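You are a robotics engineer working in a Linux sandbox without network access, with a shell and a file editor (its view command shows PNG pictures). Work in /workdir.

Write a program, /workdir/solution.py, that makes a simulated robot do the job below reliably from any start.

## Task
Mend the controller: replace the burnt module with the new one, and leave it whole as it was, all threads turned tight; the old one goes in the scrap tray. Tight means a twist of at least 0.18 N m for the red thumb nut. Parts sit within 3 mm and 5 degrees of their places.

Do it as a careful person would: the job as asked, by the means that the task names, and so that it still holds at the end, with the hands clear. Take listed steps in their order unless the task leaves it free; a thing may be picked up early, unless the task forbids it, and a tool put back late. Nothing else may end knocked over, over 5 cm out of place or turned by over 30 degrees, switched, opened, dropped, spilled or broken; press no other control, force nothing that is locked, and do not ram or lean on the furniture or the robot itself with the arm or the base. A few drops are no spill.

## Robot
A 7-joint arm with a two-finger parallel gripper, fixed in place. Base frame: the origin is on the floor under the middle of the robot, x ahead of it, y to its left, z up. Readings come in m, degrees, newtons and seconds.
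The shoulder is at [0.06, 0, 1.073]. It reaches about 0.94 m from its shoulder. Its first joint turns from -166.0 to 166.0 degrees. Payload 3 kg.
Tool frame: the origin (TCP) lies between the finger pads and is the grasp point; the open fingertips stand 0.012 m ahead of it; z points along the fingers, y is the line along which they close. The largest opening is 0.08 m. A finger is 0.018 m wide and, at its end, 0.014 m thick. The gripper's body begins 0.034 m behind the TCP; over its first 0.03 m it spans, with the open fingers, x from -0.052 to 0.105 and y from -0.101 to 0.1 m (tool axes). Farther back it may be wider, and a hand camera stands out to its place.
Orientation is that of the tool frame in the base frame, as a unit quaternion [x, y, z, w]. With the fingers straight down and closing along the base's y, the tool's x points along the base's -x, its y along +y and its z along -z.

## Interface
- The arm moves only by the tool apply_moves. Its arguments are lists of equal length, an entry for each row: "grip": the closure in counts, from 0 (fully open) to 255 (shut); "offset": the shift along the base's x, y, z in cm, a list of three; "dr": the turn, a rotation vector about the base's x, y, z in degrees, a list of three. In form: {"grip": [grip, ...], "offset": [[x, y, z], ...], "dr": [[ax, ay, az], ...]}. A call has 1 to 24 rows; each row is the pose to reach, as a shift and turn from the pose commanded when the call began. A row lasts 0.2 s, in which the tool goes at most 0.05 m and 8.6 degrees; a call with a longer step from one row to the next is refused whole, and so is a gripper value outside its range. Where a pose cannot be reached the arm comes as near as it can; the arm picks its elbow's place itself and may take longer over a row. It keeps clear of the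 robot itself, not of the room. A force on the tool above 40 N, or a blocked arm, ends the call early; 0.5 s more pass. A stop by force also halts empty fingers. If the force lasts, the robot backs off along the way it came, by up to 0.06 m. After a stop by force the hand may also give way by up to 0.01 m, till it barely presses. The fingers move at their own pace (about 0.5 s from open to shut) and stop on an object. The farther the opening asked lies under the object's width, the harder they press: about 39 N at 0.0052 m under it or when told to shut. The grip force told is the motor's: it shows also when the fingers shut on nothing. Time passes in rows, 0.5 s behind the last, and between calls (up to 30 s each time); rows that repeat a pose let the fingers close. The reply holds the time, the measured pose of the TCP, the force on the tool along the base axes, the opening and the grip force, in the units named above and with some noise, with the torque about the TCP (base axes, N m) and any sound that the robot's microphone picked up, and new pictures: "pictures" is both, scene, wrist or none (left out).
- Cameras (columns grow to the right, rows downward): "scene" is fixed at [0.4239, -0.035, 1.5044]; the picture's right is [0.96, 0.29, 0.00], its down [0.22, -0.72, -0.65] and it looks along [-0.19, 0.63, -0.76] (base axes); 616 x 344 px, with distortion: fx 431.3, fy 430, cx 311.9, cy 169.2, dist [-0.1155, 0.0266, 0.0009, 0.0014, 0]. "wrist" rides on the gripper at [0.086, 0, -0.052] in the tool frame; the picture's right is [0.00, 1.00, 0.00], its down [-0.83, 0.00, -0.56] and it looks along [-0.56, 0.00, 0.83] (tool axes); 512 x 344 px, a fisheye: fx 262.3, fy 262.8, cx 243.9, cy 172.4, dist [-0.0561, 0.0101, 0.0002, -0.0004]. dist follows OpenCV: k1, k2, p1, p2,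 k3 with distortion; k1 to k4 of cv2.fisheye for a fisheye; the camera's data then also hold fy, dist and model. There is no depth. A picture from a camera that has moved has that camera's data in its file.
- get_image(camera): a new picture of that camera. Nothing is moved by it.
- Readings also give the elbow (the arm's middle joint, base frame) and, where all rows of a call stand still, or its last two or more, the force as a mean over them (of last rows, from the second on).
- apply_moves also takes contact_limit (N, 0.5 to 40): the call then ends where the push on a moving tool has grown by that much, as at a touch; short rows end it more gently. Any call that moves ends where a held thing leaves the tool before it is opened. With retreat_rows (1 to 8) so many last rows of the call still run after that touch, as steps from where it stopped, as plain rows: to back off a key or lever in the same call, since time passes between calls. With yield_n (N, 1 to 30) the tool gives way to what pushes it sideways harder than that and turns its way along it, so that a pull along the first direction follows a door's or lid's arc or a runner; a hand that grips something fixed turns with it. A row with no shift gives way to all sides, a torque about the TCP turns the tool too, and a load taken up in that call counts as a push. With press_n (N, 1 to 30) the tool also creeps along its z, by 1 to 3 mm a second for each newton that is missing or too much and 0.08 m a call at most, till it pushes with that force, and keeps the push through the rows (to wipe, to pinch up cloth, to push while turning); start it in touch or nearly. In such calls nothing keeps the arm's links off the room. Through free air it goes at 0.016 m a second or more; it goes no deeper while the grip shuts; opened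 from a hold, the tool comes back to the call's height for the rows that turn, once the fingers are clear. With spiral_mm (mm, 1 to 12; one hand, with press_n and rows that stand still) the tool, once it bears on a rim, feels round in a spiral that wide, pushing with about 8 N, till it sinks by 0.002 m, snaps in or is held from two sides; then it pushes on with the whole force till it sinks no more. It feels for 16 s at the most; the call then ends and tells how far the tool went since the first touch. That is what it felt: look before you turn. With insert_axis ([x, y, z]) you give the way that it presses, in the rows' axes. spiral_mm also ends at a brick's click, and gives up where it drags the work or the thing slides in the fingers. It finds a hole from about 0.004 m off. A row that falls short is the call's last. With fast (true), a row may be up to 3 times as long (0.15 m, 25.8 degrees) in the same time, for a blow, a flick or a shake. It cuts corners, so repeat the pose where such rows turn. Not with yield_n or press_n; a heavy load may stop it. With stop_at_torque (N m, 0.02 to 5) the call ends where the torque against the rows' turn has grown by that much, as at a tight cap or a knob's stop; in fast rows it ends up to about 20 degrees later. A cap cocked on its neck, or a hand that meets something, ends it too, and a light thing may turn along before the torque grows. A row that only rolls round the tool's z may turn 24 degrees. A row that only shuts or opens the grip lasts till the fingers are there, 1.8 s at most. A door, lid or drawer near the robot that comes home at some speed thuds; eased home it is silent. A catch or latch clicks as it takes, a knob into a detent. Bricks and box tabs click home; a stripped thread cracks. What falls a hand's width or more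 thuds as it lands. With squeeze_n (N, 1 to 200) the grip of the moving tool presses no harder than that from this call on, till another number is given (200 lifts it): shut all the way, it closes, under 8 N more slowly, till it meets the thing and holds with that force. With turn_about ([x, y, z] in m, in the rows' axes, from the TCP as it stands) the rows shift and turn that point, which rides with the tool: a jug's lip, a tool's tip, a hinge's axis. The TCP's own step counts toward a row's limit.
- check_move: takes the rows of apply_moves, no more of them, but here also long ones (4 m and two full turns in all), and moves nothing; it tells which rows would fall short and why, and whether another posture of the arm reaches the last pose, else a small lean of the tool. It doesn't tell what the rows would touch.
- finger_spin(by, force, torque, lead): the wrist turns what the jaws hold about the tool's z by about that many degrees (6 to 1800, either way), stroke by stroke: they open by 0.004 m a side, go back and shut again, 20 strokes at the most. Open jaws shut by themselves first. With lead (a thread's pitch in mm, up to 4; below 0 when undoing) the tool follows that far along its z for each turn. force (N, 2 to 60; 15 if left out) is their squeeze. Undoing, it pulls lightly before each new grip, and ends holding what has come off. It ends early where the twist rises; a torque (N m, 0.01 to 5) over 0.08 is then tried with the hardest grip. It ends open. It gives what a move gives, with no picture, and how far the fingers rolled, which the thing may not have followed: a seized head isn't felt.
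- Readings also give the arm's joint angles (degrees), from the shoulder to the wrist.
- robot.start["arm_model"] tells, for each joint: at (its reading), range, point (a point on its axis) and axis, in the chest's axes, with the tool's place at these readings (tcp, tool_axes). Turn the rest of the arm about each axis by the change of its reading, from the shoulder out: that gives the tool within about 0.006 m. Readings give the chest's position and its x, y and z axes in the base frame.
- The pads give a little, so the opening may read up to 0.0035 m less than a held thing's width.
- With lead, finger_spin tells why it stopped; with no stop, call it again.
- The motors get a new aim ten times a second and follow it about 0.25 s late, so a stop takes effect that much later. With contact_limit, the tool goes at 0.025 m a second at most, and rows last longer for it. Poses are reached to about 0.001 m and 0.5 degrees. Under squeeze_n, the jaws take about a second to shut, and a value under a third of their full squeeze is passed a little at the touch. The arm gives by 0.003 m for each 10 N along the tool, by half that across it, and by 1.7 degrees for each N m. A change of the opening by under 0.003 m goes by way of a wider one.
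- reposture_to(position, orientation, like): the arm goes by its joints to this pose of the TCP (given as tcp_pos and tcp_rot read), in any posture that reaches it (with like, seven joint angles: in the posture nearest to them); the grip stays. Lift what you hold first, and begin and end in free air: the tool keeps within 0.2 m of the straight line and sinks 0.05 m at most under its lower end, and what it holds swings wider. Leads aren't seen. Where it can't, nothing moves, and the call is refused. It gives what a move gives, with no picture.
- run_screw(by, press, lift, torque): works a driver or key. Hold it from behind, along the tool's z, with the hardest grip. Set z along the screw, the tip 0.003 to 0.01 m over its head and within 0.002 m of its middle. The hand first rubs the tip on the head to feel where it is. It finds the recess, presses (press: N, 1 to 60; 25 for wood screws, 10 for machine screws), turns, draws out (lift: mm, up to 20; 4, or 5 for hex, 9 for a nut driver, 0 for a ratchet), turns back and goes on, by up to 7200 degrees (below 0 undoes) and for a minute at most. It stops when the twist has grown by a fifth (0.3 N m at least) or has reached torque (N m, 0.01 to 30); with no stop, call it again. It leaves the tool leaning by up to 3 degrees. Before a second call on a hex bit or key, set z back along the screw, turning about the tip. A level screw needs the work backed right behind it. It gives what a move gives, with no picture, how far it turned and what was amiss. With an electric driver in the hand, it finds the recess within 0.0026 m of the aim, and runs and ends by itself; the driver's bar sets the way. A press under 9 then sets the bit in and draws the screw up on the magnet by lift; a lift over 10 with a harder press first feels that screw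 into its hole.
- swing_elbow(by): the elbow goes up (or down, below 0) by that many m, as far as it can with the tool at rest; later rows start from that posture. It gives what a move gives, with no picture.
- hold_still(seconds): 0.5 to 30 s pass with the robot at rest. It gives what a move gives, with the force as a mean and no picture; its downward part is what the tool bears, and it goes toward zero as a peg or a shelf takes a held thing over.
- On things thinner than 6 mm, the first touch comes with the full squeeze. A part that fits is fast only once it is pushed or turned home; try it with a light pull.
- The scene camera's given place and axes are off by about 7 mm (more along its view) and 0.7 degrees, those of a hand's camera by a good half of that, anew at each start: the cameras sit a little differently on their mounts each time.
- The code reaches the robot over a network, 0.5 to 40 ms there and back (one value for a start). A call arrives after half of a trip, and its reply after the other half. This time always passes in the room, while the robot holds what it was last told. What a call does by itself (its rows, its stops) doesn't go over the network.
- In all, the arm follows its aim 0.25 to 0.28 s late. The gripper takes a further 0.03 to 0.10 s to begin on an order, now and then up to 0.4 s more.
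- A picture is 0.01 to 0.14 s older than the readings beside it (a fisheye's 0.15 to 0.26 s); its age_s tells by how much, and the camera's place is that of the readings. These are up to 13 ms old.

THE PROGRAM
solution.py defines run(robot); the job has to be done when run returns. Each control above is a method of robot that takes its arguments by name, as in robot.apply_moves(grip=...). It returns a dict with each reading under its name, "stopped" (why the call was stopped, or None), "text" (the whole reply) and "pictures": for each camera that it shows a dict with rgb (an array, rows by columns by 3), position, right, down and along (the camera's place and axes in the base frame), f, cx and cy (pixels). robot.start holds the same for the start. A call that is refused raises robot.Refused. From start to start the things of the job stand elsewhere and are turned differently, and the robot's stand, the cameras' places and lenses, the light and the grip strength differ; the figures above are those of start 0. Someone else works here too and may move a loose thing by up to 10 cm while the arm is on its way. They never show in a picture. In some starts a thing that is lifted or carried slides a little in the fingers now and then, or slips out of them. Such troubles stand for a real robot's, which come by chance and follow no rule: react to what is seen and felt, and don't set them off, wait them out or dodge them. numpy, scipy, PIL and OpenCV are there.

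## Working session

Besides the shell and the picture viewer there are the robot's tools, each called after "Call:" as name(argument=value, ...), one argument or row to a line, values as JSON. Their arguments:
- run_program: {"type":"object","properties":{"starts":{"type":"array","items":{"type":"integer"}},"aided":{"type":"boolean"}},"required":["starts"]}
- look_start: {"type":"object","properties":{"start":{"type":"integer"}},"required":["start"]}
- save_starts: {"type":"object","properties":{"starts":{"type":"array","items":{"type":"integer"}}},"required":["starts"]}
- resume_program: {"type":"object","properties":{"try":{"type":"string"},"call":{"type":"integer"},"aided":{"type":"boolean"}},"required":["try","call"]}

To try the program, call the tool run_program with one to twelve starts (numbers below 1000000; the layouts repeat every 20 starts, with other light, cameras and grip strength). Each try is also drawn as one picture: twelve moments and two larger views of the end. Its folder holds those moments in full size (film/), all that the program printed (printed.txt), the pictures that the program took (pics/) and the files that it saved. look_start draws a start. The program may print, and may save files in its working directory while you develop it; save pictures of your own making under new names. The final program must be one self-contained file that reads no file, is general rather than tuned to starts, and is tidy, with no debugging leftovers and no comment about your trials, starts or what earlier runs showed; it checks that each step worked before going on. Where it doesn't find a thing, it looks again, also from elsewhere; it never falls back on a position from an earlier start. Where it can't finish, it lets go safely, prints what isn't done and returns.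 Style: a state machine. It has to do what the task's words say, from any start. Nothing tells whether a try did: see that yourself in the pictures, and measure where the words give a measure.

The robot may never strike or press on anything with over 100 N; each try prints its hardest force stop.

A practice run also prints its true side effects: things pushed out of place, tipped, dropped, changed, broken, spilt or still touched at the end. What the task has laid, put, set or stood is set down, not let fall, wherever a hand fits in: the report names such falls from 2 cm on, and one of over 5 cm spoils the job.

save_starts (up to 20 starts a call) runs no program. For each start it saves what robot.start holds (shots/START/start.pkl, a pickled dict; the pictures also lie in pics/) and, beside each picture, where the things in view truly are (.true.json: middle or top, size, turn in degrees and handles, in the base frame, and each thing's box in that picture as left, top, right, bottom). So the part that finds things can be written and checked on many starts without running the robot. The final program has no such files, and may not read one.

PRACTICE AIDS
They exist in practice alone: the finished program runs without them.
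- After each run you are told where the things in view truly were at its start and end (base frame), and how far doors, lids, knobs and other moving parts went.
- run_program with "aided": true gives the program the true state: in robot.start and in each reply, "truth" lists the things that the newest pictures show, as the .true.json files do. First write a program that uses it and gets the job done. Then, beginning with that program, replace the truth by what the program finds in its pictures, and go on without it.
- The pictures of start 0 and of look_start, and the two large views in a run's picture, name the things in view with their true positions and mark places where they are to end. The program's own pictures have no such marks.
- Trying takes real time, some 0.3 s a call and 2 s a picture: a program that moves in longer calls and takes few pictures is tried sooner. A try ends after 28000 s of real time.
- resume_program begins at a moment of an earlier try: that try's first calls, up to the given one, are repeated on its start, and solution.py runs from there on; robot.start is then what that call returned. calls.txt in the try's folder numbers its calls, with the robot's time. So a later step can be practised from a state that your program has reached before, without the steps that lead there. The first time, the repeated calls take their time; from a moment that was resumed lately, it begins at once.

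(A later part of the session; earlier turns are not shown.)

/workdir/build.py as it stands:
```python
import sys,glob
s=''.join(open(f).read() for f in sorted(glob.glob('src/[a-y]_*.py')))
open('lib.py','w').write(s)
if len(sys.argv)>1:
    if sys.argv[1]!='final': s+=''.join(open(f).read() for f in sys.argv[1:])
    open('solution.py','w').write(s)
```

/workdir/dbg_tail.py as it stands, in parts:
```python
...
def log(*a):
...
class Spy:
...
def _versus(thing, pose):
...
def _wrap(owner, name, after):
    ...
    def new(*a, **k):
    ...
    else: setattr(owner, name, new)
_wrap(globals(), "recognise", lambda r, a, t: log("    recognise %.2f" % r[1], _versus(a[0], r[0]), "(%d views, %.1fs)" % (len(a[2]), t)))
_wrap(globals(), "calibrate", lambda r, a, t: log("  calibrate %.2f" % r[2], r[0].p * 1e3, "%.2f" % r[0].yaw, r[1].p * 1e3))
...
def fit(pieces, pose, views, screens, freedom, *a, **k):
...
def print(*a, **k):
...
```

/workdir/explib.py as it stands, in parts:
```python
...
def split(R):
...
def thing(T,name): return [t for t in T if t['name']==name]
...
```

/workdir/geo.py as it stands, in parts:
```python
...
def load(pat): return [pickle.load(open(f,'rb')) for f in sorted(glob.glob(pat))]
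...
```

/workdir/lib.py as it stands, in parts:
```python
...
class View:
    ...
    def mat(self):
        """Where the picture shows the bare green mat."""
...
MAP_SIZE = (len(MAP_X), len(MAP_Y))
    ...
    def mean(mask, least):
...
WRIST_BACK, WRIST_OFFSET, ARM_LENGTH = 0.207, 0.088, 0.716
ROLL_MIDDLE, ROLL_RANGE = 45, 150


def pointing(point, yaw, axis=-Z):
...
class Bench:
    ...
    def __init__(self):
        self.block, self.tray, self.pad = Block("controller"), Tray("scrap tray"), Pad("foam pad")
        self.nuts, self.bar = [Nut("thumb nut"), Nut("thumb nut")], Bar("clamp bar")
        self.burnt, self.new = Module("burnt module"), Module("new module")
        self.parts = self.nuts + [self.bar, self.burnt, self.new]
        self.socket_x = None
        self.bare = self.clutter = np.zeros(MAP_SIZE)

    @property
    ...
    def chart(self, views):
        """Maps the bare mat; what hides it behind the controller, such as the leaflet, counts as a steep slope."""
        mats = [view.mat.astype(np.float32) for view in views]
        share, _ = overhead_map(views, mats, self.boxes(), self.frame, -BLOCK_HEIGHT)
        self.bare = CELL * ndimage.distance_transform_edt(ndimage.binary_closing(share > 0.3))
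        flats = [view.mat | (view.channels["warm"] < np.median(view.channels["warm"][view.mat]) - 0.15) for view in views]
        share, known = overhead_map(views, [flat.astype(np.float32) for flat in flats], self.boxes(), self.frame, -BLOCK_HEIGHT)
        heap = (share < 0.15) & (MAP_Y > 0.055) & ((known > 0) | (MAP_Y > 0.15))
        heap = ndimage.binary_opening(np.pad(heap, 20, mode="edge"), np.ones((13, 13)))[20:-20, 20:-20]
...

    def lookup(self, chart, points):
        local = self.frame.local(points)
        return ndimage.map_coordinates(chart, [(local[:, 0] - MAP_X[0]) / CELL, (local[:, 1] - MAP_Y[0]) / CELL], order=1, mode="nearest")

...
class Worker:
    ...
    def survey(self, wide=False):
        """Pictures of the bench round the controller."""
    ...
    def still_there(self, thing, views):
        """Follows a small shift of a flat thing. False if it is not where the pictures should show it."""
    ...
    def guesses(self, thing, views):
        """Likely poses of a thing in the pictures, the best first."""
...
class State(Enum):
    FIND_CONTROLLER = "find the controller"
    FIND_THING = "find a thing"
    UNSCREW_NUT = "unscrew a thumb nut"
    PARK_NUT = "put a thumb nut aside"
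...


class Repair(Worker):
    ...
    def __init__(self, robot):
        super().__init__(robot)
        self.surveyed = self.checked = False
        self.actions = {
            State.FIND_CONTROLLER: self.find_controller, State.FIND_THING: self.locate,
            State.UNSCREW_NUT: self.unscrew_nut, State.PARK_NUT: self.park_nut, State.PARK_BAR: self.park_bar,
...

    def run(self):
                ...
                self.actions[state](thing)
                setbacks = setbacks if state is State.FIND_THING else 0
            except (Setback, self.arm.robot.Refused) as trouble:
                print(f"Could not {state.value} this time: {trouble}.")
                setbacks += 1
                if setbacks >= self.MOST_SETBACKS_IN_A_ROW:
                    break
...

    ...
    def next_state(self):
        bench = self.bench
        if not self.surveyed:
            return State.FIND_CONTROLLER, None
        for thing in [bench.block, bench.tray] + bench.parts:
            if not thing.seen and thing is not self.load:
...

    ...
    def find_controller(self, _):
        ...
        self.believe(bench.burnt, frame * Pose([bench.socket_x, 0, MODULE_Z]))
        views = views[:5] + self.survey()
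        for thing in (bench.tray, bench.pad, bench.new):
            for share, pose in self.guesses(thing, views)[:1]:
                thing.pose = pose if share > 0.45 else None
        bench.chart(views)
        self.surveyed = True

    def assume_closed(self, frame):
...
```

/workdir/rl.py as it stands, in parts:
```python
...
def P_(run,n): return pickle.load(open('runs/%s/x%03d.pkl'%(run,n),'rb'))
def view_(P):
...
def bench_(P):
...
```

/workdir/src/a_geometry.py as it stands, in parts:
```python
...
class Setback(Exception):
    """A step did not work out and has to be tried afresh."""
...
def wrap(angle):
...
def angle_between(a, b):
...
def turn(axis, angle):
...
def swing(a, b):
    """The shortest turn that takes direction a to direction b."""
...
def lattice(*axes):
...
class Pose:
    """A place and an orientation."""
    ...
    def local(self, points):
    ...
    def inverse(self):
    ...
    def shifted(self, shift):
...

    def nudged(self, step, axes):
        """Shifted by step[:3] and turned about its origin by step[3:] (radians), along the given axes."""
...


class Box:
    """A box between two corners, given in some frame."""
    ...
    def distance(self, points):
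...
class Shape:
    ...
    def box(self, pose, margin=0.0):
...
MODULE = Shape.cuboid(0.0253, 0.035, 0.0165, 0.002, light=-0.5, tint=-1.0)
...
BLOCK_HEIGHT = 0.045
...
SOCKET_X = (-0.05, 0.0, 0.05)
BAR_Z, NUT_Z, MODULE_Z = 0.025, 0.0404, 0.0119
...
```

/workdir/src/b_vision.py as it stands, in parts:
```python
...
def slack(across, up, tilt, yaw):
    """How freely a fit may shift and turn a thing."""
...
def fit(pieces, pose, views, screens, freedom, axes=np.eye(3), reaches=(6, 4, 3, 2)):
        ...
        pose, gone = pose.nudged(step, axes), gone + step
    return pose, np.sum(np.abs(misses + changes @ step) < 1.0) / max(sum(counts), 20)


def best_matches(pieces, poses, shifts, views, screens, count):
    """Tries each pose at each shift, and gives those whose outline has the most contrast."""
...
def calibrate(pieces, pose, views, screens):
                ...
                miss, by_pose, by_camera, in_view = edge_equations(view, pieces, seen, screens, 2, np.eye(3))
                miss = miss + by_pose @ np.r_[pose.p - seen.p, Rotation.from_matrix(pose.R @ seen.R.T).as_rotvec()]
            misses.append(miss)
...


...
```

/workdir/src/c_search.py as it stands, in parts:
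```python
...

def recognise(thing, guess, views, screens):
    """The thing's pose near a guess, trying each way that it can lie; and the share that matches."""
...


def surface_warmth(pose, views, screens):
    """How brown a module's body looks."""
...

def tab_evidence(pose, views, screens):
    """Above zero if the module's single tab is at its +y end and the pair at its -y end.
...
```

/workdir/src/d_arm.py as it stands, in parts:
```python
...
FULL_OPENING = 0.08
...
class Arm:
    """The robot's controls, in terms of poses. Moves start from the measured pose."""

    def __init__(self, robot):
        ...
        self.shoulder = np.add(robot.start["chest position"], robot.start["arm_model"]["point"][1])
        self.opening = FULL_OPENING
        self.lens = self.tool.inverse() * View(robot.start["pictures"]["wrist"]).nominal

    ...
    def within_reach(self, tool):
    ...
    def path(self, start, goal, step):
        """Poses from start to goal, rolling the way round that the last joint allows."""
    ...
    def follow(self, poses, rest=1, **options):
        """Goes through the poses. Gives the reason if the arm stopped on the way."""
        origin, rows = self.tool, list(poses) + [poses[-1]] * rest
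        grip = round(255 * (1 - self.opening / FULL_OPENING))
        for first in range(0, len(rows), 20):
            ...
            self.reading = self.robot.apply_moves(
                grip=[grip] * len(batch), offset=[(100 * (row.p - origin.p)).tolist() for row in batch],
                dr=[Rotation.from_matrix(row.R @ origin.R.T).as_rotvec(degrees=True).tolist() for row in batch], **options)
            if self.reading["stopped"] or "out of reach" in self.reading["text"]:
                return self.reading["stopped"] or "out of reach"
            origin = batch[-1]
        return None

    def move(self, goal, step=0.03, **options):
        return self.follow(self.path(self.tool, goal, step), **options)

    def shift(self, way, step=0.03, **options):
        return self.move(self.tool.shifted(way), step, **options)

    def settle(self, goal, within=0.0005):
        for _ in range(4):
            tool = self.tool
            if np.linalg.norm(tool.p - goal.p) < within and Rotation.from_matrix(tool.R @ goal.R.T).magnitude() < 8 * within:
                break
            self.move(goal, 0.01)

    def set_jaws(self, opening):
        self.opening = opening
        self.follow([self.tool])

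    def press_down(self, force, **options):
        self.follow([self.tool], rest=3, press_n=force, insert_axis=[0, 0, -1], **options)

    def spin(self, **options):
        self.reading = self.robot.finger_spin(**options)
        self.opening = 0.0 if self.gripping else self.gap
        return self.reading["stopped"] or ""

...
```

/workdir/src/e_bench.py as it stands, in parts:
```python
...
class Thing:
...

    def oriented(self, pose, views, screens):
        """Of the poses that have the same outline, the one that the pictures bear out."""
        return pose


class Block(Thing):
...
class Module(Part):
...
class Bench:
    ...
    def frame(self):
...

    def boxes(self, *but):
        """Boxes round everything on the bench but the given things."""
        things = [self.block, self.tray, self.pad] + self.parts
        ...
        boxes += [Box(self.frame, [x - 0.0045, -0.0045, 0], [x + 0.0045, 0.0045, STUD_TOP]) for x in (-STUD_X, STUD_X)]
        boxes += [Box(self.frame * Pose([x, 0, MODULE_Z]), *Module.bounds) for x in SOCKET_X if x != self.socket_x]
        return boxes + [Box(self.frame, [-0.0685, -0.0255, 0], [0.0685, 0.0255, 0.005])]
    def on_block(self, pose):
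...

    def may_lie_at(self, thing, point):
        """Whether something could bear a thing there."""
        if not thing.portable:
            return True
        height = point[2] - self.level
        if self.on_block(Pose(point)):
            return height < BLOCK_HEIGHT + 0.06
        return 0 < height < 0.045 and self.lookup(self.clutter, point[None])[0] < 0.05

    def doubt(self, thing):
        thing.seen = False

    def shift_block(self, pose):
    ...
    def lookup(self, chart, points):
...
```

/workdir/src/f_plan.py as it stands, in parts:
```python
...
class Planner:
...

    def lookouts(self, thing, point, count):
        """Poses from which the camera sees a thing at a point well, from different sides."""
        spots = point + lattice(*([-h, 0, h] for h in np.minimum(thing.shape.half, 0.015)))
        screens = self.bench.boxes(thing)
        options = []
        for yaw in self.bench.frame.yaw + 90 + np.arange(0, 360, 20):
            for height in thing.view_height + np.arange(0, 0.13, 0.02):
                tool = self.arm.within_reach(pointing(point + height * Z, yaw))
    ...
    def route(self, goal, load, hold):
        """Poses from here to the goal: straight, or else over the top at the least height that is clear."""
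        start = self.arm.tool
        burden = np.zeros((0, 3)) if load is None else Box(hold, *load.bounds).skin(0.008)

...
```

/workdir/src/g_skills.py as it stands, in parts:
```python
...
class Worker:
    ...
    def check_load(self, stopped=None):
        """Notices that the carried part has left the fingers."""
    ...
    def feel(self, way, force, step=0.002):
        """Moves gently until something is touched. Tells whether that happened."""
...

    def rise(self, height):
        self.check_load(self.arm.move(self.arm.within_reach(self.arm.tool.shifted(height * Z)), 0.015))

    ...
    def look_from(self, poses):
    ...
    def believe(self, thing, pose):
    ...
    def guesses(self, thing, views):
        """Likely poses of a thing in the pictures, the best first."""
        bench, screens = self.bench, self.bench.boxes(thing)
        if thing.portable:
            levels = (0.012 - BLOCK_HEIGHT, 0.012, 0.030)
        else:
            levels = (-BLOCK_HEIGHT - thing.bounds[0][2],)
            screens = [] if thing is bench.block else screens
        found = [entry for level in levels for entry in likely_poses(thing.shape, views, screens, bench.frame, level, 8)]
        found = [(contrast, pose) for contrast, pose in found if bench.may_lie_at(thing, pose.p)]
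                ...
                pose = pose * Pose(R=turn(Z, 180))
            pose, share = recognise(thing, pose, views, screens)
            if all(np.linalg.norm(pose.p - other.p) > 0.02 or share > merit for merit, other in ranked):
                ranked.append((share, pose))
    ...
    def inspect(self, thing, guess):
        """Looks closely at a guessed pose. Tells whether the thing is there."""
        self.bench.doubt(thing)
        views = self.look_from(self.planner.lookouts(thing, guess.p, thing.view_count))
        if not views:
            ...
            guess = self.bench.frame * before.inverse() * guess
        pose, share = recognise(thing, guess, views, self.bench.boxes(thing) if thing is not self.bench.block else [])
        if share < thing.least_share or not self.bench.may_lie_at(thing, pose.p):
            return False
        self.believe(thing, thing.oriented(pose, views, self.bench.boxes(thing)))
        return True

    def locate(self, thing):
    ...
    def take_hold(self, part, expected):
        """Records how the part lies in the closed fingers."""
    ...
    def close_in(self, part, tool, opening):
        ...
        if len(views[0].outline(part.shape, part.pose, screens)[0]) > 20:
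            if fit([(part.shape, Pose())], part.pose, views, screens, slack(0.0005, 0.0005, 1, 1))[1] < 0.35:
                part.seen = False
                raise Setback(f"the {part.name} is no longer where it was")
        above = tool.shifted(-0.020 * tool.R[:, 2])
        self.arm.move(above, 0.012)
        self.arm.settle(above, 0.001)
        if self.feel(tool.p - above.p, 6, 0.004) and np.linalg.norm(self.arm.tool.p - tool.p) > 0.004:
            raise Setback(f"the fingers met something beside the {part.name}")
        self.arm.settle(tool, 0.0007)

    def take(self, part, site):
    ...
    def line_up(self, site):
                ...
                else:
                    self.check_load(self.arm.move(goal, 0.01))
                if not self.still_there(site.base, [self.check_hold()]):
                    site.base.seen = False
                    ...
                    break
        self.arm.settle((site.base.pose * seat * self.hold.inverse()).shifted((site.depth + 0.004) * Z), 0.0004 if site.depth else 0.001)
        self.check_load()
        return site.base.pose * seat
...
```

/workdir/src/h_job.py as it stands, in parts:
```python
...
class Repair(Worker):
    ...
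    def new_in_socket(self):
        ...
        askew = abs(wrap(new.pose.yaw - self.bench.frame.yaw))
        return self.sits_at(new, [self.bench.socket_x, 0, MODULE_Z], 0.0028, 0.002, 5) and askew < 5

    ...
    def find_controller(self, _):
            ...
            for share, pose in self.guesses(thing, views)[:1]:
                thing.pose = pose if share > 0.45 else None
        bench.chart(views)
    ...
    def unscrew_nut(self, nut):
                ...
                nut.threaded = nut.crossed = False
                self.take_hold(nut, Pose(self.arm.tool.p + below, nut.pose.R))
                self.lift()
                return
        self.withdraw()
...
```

```bash
cd /workdir && cat > u3.py <<'E'
import pickle,numpy as np
np.set_printoptions(precision=2,suppress=True)
o=pickle.load(open('runs/009_start5/moves.pkl','rb'))
C=np.array([-0.0161,0.4462,1.0379]);C=o[0][2].copy()
rows={}
for k,off,p,q,t in o[1:]:
    C=C+off; rows.setdefault(k,[]).append((p-C)*1e3)
for k,v in rows.items():
    v=np.array(v); print(k,'mean',v.mean(0),'sd',v.std(0))
for k in ('tiny 0.0002','tiny 0.0005','tiny 0.003','down','down rest','still','step down'): print(k); print(np.array(rows[k]).T)
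E
python u3.py
```

```text
tiny 0.0002 mean [-3.42 -0.37 -0.03] sd [0.51 0.56 0.45]
tiny 0.0005 mean [-3.46 -0.37 -0.27] sd [0.51 0.41 0.41]
tiny 0.001 mean [-3.63 -0.34 -0.46] sd [0.31 0.34 0.5 ]
tiny 0.003 mean [-3.26 -0.55 -0.45] sd [0.38 0.8  0.39]
tiny 0.01 mean [-3.99 -0.18 -0.23] sd [0.42 0.57 0.57]
down mean [-3.38 -0.38 -0.75] sd [0.38 0.18 0.35]
up mean [-3.84 -0.31 -0.52] sd [0.76 0.52 0.52]
down rest mean [-3.63  0.18 -0.48] sd [0.14 0.47 0.3 ]
still mean [-3.62  0.17 -0.5 ] sd [0.15 0.51 0.33]
step down mean [-3.2  -0.38 -0.2 ] sd [0.26 0.09 0.44]
tiny 0.0002
[[-2.07 -3.1  -2.84 -3.   -3.68 -3.5  -3.19 -3.2  -3.34 -3.5  -3.68 -3.5
  -3.81 -4.1  -4.07 -4.1 ]
 [ 0.13  0.2  -0.01  0.2  -0.93 -0.9  -0.81 -0.8   0.44  0.4   0.29 -0.4
  -0.84 -0.9  -1.06 -0.9 ]
 [ 0.33  0.5   0.45  0.5   0.62 -0.7  -0.38 -0.3  -1.09  0.1   0.09 -0.1
  -0.2  -0.1  -0.12  0.  ]]
tiny 0.0005
[[-3.69 -3.   -3.59 -3.8  -4.34 -3.9  -3.36 -2.9  -3.85 -3.9  -3.94 -3.9
  -2.86 -2.9  -2.79 -2.7 ]
 [-0.61 -0.9  -0.11 -0.8  -0.57 -0.8   0.16  0.2   0.58  0.   -0.46 -0.9
  -0.4  -0.4  -0.43 -0.4 ]
 [ 0.03 -0.2  -0.21 -0.1  -0.02 -0.1   0.05  0.2   0.05  0.1  -0.86 -1.1
  -1.05 -0.6  -0.01 -0.5 ]]
tiny 0.003
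[[-3.46 -3.7  -3.52 -3.2  -2.53 -3.2  -3.59 -3.3  -3.36 -3.3  -3.2  -3.6
  -3.56 -3.3  -3.19 -2.2 ]
 [ 0.41  0.3   1.19  0.3  -0.12 -0.8  -0.69 -1.   -0.69 -0.1  -1.07 -0.5
  -1.24 -1.7  -1.77 -1.4 ]
 [ 0.33 -0.3  -0.68 -0.5  -0.88 -0.3  -0.63 -0.4  -0.91 -1.1   0.13 -0.9
  -0.09 -0.5   0.   -0.5 ]]
down
[[-3.4 -3.4 -3.2 -3.9 -2.7 -3.7]
 [-0.5 -0.5 -0.4 -0.1 -0.2 -0.6]
 [-1.  -0.6 -0.6 -0.4 -1.4 -0.5]]
down rest
[[-3.9 -3.5 -3.6 -3.5 -3.6 -3.7]
 [ 0.2 -0.1  0.4  0.7  0.6 -0.7]
 [-0.5 -0.4 -0.6 -0.9 -0.6  0.1]]
still
[[-3.9 -3.5 -3.5 -3.5 -3.6 -3.7]
 [ 0.2 -0.1  0.4  0.7  0.6 -0.8]
 [-0.5 -0.4 -0.6 -1.  -0.6  0.1]]
step down
[[-2.4 -3.4 -3.1 -3.3 -3.4 -3.3 -3.3 -3.4 -3.2 -3.2 -3.2 -3.2]
 [-0.4 -0.5 -0.4 -0.4 -0.5 -0.4 -0.4 -0.5 -0.3 -0.3 -0.3 -0.2]
 [-0.3 -0.2 -0.4 -0.4 -0.6 -0.3  0.7 -0.6 -0.3  0.8 -0.5 -0.3]]
```

```bash
cd /workdir && python - <<'E'
import pickle,numpy as np
o=pickle.load(open('runs/009_start5/moves.pkl','rb')); s=pickle.load(open('shots/5/start.pkl','rb'))
C=np.array(s['tcp_pos'])+sum(x[1] for x in o); print((o[-1][2]-C)*1e3,(o[0][2]-s['tcp_pos']-o[0][1])*1e3)
E
python - <<'E'
import re
def sub(f,a,b,n=1):
    s=open(f).read(); assert s.count(a)>=1,(f,a); assert n==0 or s.count(a)==n,(f,a,s.count(a)); open(f,'w').write(s.replace(a,b))
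A,B,C,D,Ee,F,G,H=['/workdir/src/'+x for x in 'a_geometry.py b_vision.py c_search.py d_arm.py e_bench.py f_plan.py g_skills.py h_job.py'.split()]
# arm: keep track of the commanded pose
sub(D,'''    """The robot's controls, in terms of poses. Moves start from the measured pose."""''','''    """The robot's controls, in terms of poses. `tool` is the measured pose and `aim` the commanded one."""''')
sub(D,"        self.opening = FULL_OPENING\n","        self.aim, self.opening = self.tool, FULL_OPENING\n")
sub(D,"""        origin, rows = self.tool, list(poses) + [poses[-1]] * rest
""","""        rows = list(poses) + [poses[-1]] * rest
""")
sub(D,"""(row.p - origin.p)""","""(row.p - self.aim.p)""")
sub(D,"""row.R @ origin.R.T""","""row.R @ self.aim.R.T""")
sub(D,"""            if self.reading["stopped"] or "out of reach" in self.reading["text"]:
                return self.reading["stopped"] or "out of reach"
            origin = batch[-1]
""","""            stopped = self.reading["stopped"] or ("out of reach" if "out of reach" in self.reading["text"] else None)
            self.aim = self.tool if stopped or "press_n" in options else batch[-1]
            if stopped:
                return stopped
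""")
sub(D,"self.path(self.tool, goal, step)","self.path(self.aim, goal, step)")
sub(D,"self.move(self.tool.shifted(way), step, **options)","self.move(self.aim.shifted(way), step, **options)")
sub(D,"""    def settle(self, goal, within=0.0005):
        for _ in range(4):
            tool = self.tool
            if np.linalg.norm(tool.p - goal.p) < within and Rotation.from_matrix(tool.R @ goal.R.T).magnitude() < 8 * within:
                break
            self.move(goal, 0.01)
""","""    def settle(self, goal, within, span=0.02):
        \"\"\"Works the tool onto a pose, until things up to `span` from it are that near their places.\"\"\"
        for attempt in range(8):
            miss = goal.gap_to(self.tool)
            if np.linalg.norm(miss[:3] * [1, 1, 0.4]) + span * np.linalg.norm(miss[3:] * [0.4, 0.4, 1]) < within * (1 + attempt / 6):
                return
            if attempt:
                self.aim = self.aim.nudged(0.6 * miss, np.eye(3))
            if self.move(goal, 0.005, contact_limit=10):
                return
""")
sub(D,"        self.follow([self.tool])\n","        self.follow([self.aim])\n")
sub(D,"self.follow([self.tool], rest=3","self.follow([self.aim], rest=3")
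sub(D,"        self.opening = 0.0 if self.gripping else self.gap\n","        self.aim, self.opening = self.tool, 0.0 if self.gripping else self.gap\n")
sub(A,'''    def nudged(self, step, axes):''','''    def gap_to(self, other):
        """The shift and the turn (radians) that lead to the other pose."""
        return np.r_[other.p - self.p, Rotation.from_matrix(other.R @ self.R.T).as_rotvec()]

    def nudged(self, step, axes):''')
sub(B,"np.r_[pose.p - seen.p, Rotation.from_matrix(pose.R @ seen.R.T).as_rotvec()]","seen.gap_to(pose)")
sub(B,"/ max(sum(counts), 20)","/ max(sum(counts), 20 * min(len(views), 3))")
sub(F,"        start = self.arm.tool\n","        start = self.arm.aim\n")
# recognise moves to the bench
s=open(C).read(); i=s.index('def recognise('); j=s.index('def surface_warmth'); open(C,'w').write(s[:i]+s[j:])
sub(Ee,'''    def may_lie_at(self, thing, point):
        """Whether something could bear a thing there."""
        if not thing.portable:
            return True
        height = point[2] - self.level
        if self.on_block(Pose(point)):
            return height < BLOCK_HEIGHT + 0.06
        return 0 < height < 0.045 and self.lookup(self.clutter, point[None])[0] < 0.05

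    def doubt(self, thing):
        thing.seen = False
''','''    def screens(self, thing):
        return [] if thing is self.block else self.boxes(thing)

    def may_lie_at(self, thing, point):
        """Whether the place is free for a part, and something could bear it there."""
        if not thing.portable:
            return True
        solids = self.block.boxes() + [MODULE.box(pose) for pose in self.neighbours()]
        solids += [part.shape.box(part.pose) for part in self.parts if part.seen and part is not thing]
        if min(box.distance(point) for box in solids) < thing.shape.half.min() - 0.0025:
            return False
        height = point[2] - self.level
        if self.on_block(Pose(point)):
            return height < BLOCK_HEIGHT + 0.06
        return 0 < height < 0.045 and self.lookup(self.clutter, point[None])[0] < 0.05

    def recognise(self, thing, guess, views):
        """The thing's pose near a guess, trying each way that it can lie; and how well it matches.
        Less of a match is asked where the thing is known to have been left."""
        pieces, screens = [(thing.shape, Pose())], self.screens(thing)

        def attempt(pose, freedom=thing.freedom):
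            pose, share = fit(pieces, pose, views, screens, freedom)
            as_left = thing.portable and thing.pose is not None and np.linalg.norm(pose.p - thing.pose.p) < 0.003
            return pose, (share + 0.22 * as_left) * self.may_lie_at(thing, pose.p)

        best = attempt(guess)
        if best[1] < 0.8:
            span = np.arange(-0.015, 0.016, 0.003)
            shifts = lattice(span, span, np.arange(-0.012, 0.013, 0.006) if thing.portable else [0])
            poses = [guess] + [Pose(guess.p, turn(Z, guess.yaw + yaw) @ lie) for lie, yaws in thing.lies for yaw in yaws]
            for found in map(attempt, best_matches(pieces, poses, shifts, views, screens, 6)):
                if found[1] > best[1] + 0.03:
                    best = found
        if thing.portable and angle_between(best[0].R[:, 2], Z) < 8:
            level = attempt(Pose(best[0].p, swing(best[0].R[:, 2], Z) @ best[0].R), slack(0.005, 0.004, 0.01, 10))
            if level[1] > best[1] - 0.1:
                return level[0], max(level[1], best[1])
        return best
''')
sub(Ee,'''    def boxes(self, *but):
''','''    def neighbours(self):
        """The poses of the modules that stay in their sockets."""
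        return [self.frame * Pose([x, 0, MODULE_Z]) for x in SOCKET_X if x != self.socket_x]

    def boxes(self, *but):
''')
sub(Ee,"[Box(self.frame * Pose([x, 0, MODULE_Z]), *Module.bounds) for x in SOCKET_X if x != self.socket_x]","[Box(pose, *Module.bounds) for pose in self.neighbours()]")
sub(Ee,'''
    def oriented(self, pose, views, screens):
        """Of the poses that have the same outline, the one that the pictures bear out."""
        return pose
''','')
sub(Ee,'''    def oriented(self, pose, views, screens):
        return pose if tab_evidence(pose, views, screens) >= 0 else pose * Pose(R=turn(Z, 180))

''','')
sub(F,'''    def lookouts(self, thing, point, count):
        """Poses from which the camera sees a thing at a point well, from different sides."""
''','''    def lookouts(self, thing, point, count, yaws=None):
        """Poses from which the camera sees a thing at a point well, from different sides."""
''')
sub(F,"        for yaw in self.bench.frame.yaw + 90 + np.arange(0, 360, 20):\n","        for yaw in self.bench.frame.yaw + 90 + np.arange(0, 360, 20) if yaws is None else yaws:\n")
sub(G,"            pose, share = recognise(thing, pose, views, screens)\n","            pose, share = bench.recognise(thing, pose, views)\n")
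sub(G,'''        bench, screens = self.bench, self.bench.boxes(thing)
        if thing.portable:
            levels = (0.012 - BLOCK_HEIGHT, 0.012, 0.030)
        else:
            levels = (-BLOCK_HEIGHT - thing.bounds[0][2],)
            screens = [] if thing is bench.block else screens
''','''        bench, screens = self.bench, self.bench.screens(thing)
        levels = (0.012 - BLOCK_HEIGHT, 0.012, 0.030) if thing.portable else (-BLOCK_HEIGHT - thing.bounds[0][2],)
''')
sub(G,"        self.bench.doubt(thing)\n","        thing.seen = False\n")
sub(G,'''        pose, share = recognise(thing, guess, views, self.bench.boxes(thing) if thing is not self.bench.block else [])
        if share < thing.least_share or not self.bench.may_lie_at(thing, pose.p):
            return False
        self.believe(thing, thing.oriented(pose, views, self.bench.boxes(thing)))
        return True
''','''        pose, share = self.bench.recognise(thing, guess, views)
        if share < thing.least_share:
            return False
        self.believe(thing, self.facing(thing, pose, views) if thing is self.bench.new else pose)
        return True

    def facing(self, module, pose, views):
        """Tells a module's two ends apart by its tabs, looking along it if need be."""
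        screens = self.bench.boxes(module)
        evidence = tab_evidence(pose, views, screens)
        if abs(evidence) < 0.4:
            views = views + self.look_from(self.planner.lookouts(module, pose.p, 2, pose.yaw + np.array([80, 100, -80, -100])))
            evidence = tab_evidence(pose, views, screens)
        return pose if evidence >= 0 else pose * Pose(R=turn(Z, 180))
''')
sub(G,"self.arm.within_reach(self.arm.tool.shifted(height * Z))","self.arm.within_reach(self.arm.aim.shifted(height * Z))")
sub(G,'''            if fit([(part.shape, Pose())], part.pose, views, screens, slack(0.0005, 0.0005, 1, 1))[1] < 0.35:
''','''            pose, share = fit([(part.shape, Pose())], part.pose, views, screens, slack(0.0005, 0.0001, 0.1, 1))
            if share < 0.25 or np.linalg.norm(pose.p - part.pose.p) > 0.003:
''')
sub(G,'''        self.arm.move(above, 0.012)
        self.arm.settle(above, 0.001)
        if self.feel(tool.p - above.p, 6, 0.004) and np.linalg.norm(self.arm.tool.p - tool.p) > 0.004:
            raise Setback(f"the fingers met something beside the {part.name}")
        self.arm.settle(tool, 0.0007)
''','''        for goal, within in ((above, 0.0012), (tool, 0.0007)):
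            self.approach(goal, 6)
            self.arm.settle(goal, within)
''')
sub(G,'''    def rise(self, height):''','''    def approach(self, goal, force):
        """Moves gently to a pose near other things."""
        for _ in range(2):
            stopped = self.arm.move(goal, 0.004, contact_limit=force)
            self.check_load(stopped)
            if not stopped or np.linalg.norm(self.arm.tool.p - goal.p) < 0.003:
                return
        self.rise(0.02)
        raise Setback("something is in the hand's way")

    def rise(self, height):''')
sub(G,"                    self.check_load(self.arm.move(goal, 0.01))\n","                    self.approach(goal, 8)\n")
sub(G,'''        self.arm.settle((site.base.pose * seat * self.hold.inverse()).shifted((site.depth + 0.004) * Z), 0.0004 if site.depth else 0.001)
''','''        goal = (site.base.pose * seat * self.hold.inverse()).shifted((site.depth + 0.004) * Z)
        self.arm.settle(goal, 0.0005 if site.depth else 0.0012, self.load.shape.half.max())
''')
sub(H,'''                self.take_hold(nut, Pose(self.arm.tool.p + below, nut.pose.R))
''','''                self.take_hold(nut, Pose(self.arm.tool.p + below, nut.pose.R))
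                self.hold = Pose([*self.hold.p[:2], self.hold_seen.p[2]], self.hold.R)
''')
sub(H,"0.0028, 0.002, 5) and askew < 5","0.003, 0.0022, 6) and askew < 5")
sub(H,"thing.pose = pose if share > 0.45 else None","thing.pose = pose if share > thing.least_share else None")
sub('/workdir/dbg_tail.py','''_wrap(globals(), "recognise", lambda r, a, t: log("    recognise %.2f" % r[1], _versus(a[0], r[0]), "(%d views, %.1fs)" % (len(a[2]), t)))''','''_wrap(Bench, "recognise", lambda r, a, t: log("    recognise %.2f" % r[1], _versus(a[1], r[0]), "(%d views, %.1fs)" % (len(a[3]), t)))''')
open('/workdir/ed.py','w').write('''def sub(f,a,b,n=1):
    s=open(f).read(); assert s.count(a)>=1,(f,a); assert n==0 or s.count(a)==n,(f,a,s.count(a)); open(f,'w').write(s.replace(a,b))
def cut(f,a,b,new=''):
    s=open(f).read(); i=s.index(a); j=s.index(b,i) if b else len(s); open(f,'w').write(s[:i]+new+s[j:])
A,B,C,D,Ee,F,G,H=['/workdir/src/'+x for x in 'a_geometry.py b_vision.py c_search.py d_arm.py e_bench.py f_plan.py g_skills.py h_job.py'.split()]
T='/workdir/dbg_tail.py'
''')
E
python build.py dbg_tail.py && python -c "import solution" && cat > u4.py <<'E'
from rl import *
for run,ns,nm in (('008_start0',(47,48,49),'burnt'),('008_start2',(45,46,47),'burnt'),('008_start5',(65,66,67),'new'),('008_start1',(57,58,59),'new')):
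    Ps=[P_(run,n) for n in ns]; vs=[view_(P) for P in Ps]; b=bench_(Ps[-1]); th=getattr(b,nm)
    th.pose=g=b.frame*Pose([0,0,MODULE_Z])
    pose,share=b.recognise(th,g,vs); print(share,b.frame.local(pose.p)*1e3,angle_between(pose.R[:,2],Z),wrap(pose.yaw-b.frame.yaw))
E
python u4.py
```

```text
[0.1 0.1 0.2] [3.3 0.3 0.5]
0.8392660550458715 [ 0.54 -0.62 12.41] 0.0001830045438682705 -0.35307544281732817
0.7830630630630631 [ 0.6   0.01 12.35] 0.00013586809060091393 -1.0017921752345842
0.8098617511520737 [-0.68 -0.04 11.81] 0.00015668781840369963 -0.3798760916847357
0.2948717948717949 [-0.73 -0.14 20.52] 14.112033382571134 0.16000782353205523
```

```bash
cd /workdir && python - <<'E'
from ed import *
sub(D,"self.aim = self.aim.nudged(0.6 * miss, np.eye(3))","self.aim = self.aim.nudged(np.clip(0.6 * miss, -LARGEST_NUDGE, LARGEST_NUDGE), np.eye(3))")
sub(D,"ROLL_MIDDLE, ROLL_RANGE = 45, 150\n","ROLL_MIDDLE, ROLL_RANGE = 45, 150\nLARGEST_NUDGE = slack(0.0005, 0.0005, 0.25, 0.25)\n")
sub(Ee,"        self.bare = self.clutter = np.zeros(MAP_SIZE)\n","        self.chart_frame, self.bare, self.clutter = Pose(), np.zeros(MAP_SIZE), np.zeros(MAP_SIZE)\n")
sub(Ee,"        mats = [view.mat.astype(np.float32) for view in views]\n","        self.chart_frame = self.frame\n        mats = [view.mat.astype(np.float32) for view in views]\n")
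sub(Ee,"        local = self.frame.local(points)\n        return ndimage","        local = self.chart_frame.local(points)\n        return ndimage")
sub(H,'''    FIND_THING = "find a thing"\n''','''    SURVEY_BENCH = "look over the bench"\n    FIND_THING = "find a thing"\n''')
sub(H,"self.surveyed = self.checked = False","self.calibrated = self.surveyed = self.checked = False\n        self.first_views = []")
sub(H,"State.FIND_CONTROLLER: self.find_controller, State.FIND_THING","State.FIND_CONTROLLER: self.find_controller, State.SURVEY_BENCH: self.survey_bench, State.FIND_THING")
sub(H,"setbacks = setbacks if state is State.FIND_THING else 0","setbacks = setbacks if state in (State.SURVEY_BENCH, State.FIND_THING) else 0")
sub(H,"                setbacks += 1\n","                setbacks, self.surveyed = setbacks + 1, self.load is not None\n")
sub(H,'''        if not self.surveyed:
            return State.FIND_CONTROLLER, None
''','''        if not self.calibrated:
            return State.FIND_CONTROLLER, None
        if not self.surveyed and bench.block.seen:
            return State.SURVEY_BENCH, None
''')
sub(H,'''        views = views[:5] + self.survey()
        for thing in (bench.tray, bench.pad, bench.new):
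            for share, pose in self.guesses(thing, views)[:1]:
                thing.pose = pose if share > thing.least_share else None
        bench.chart(views)
        self.surveyed = True
''','''        self.first_views, self.calibrated = views[:5], True

    def survey_bench(self, _):
        bench = self.bench
        views, self.first_views = self.first_views + self.survey(), []
        if not self.still_there(bench.block, views):
            bench.block.seen = False
            return
        for thing in (bench.tray, bench.pad) + (bench.new,) * (bench.new.pose is None):
            for share, pose in self.guesses(thing, views)[:1]:
                if share > thing.least_share:
                    thing.pose = pose
        bench.chart(views)
        self.surveyed = True
''')
E
python build.py dbg_tail.py && python -c "import solution"
```

```text
(no output)
```

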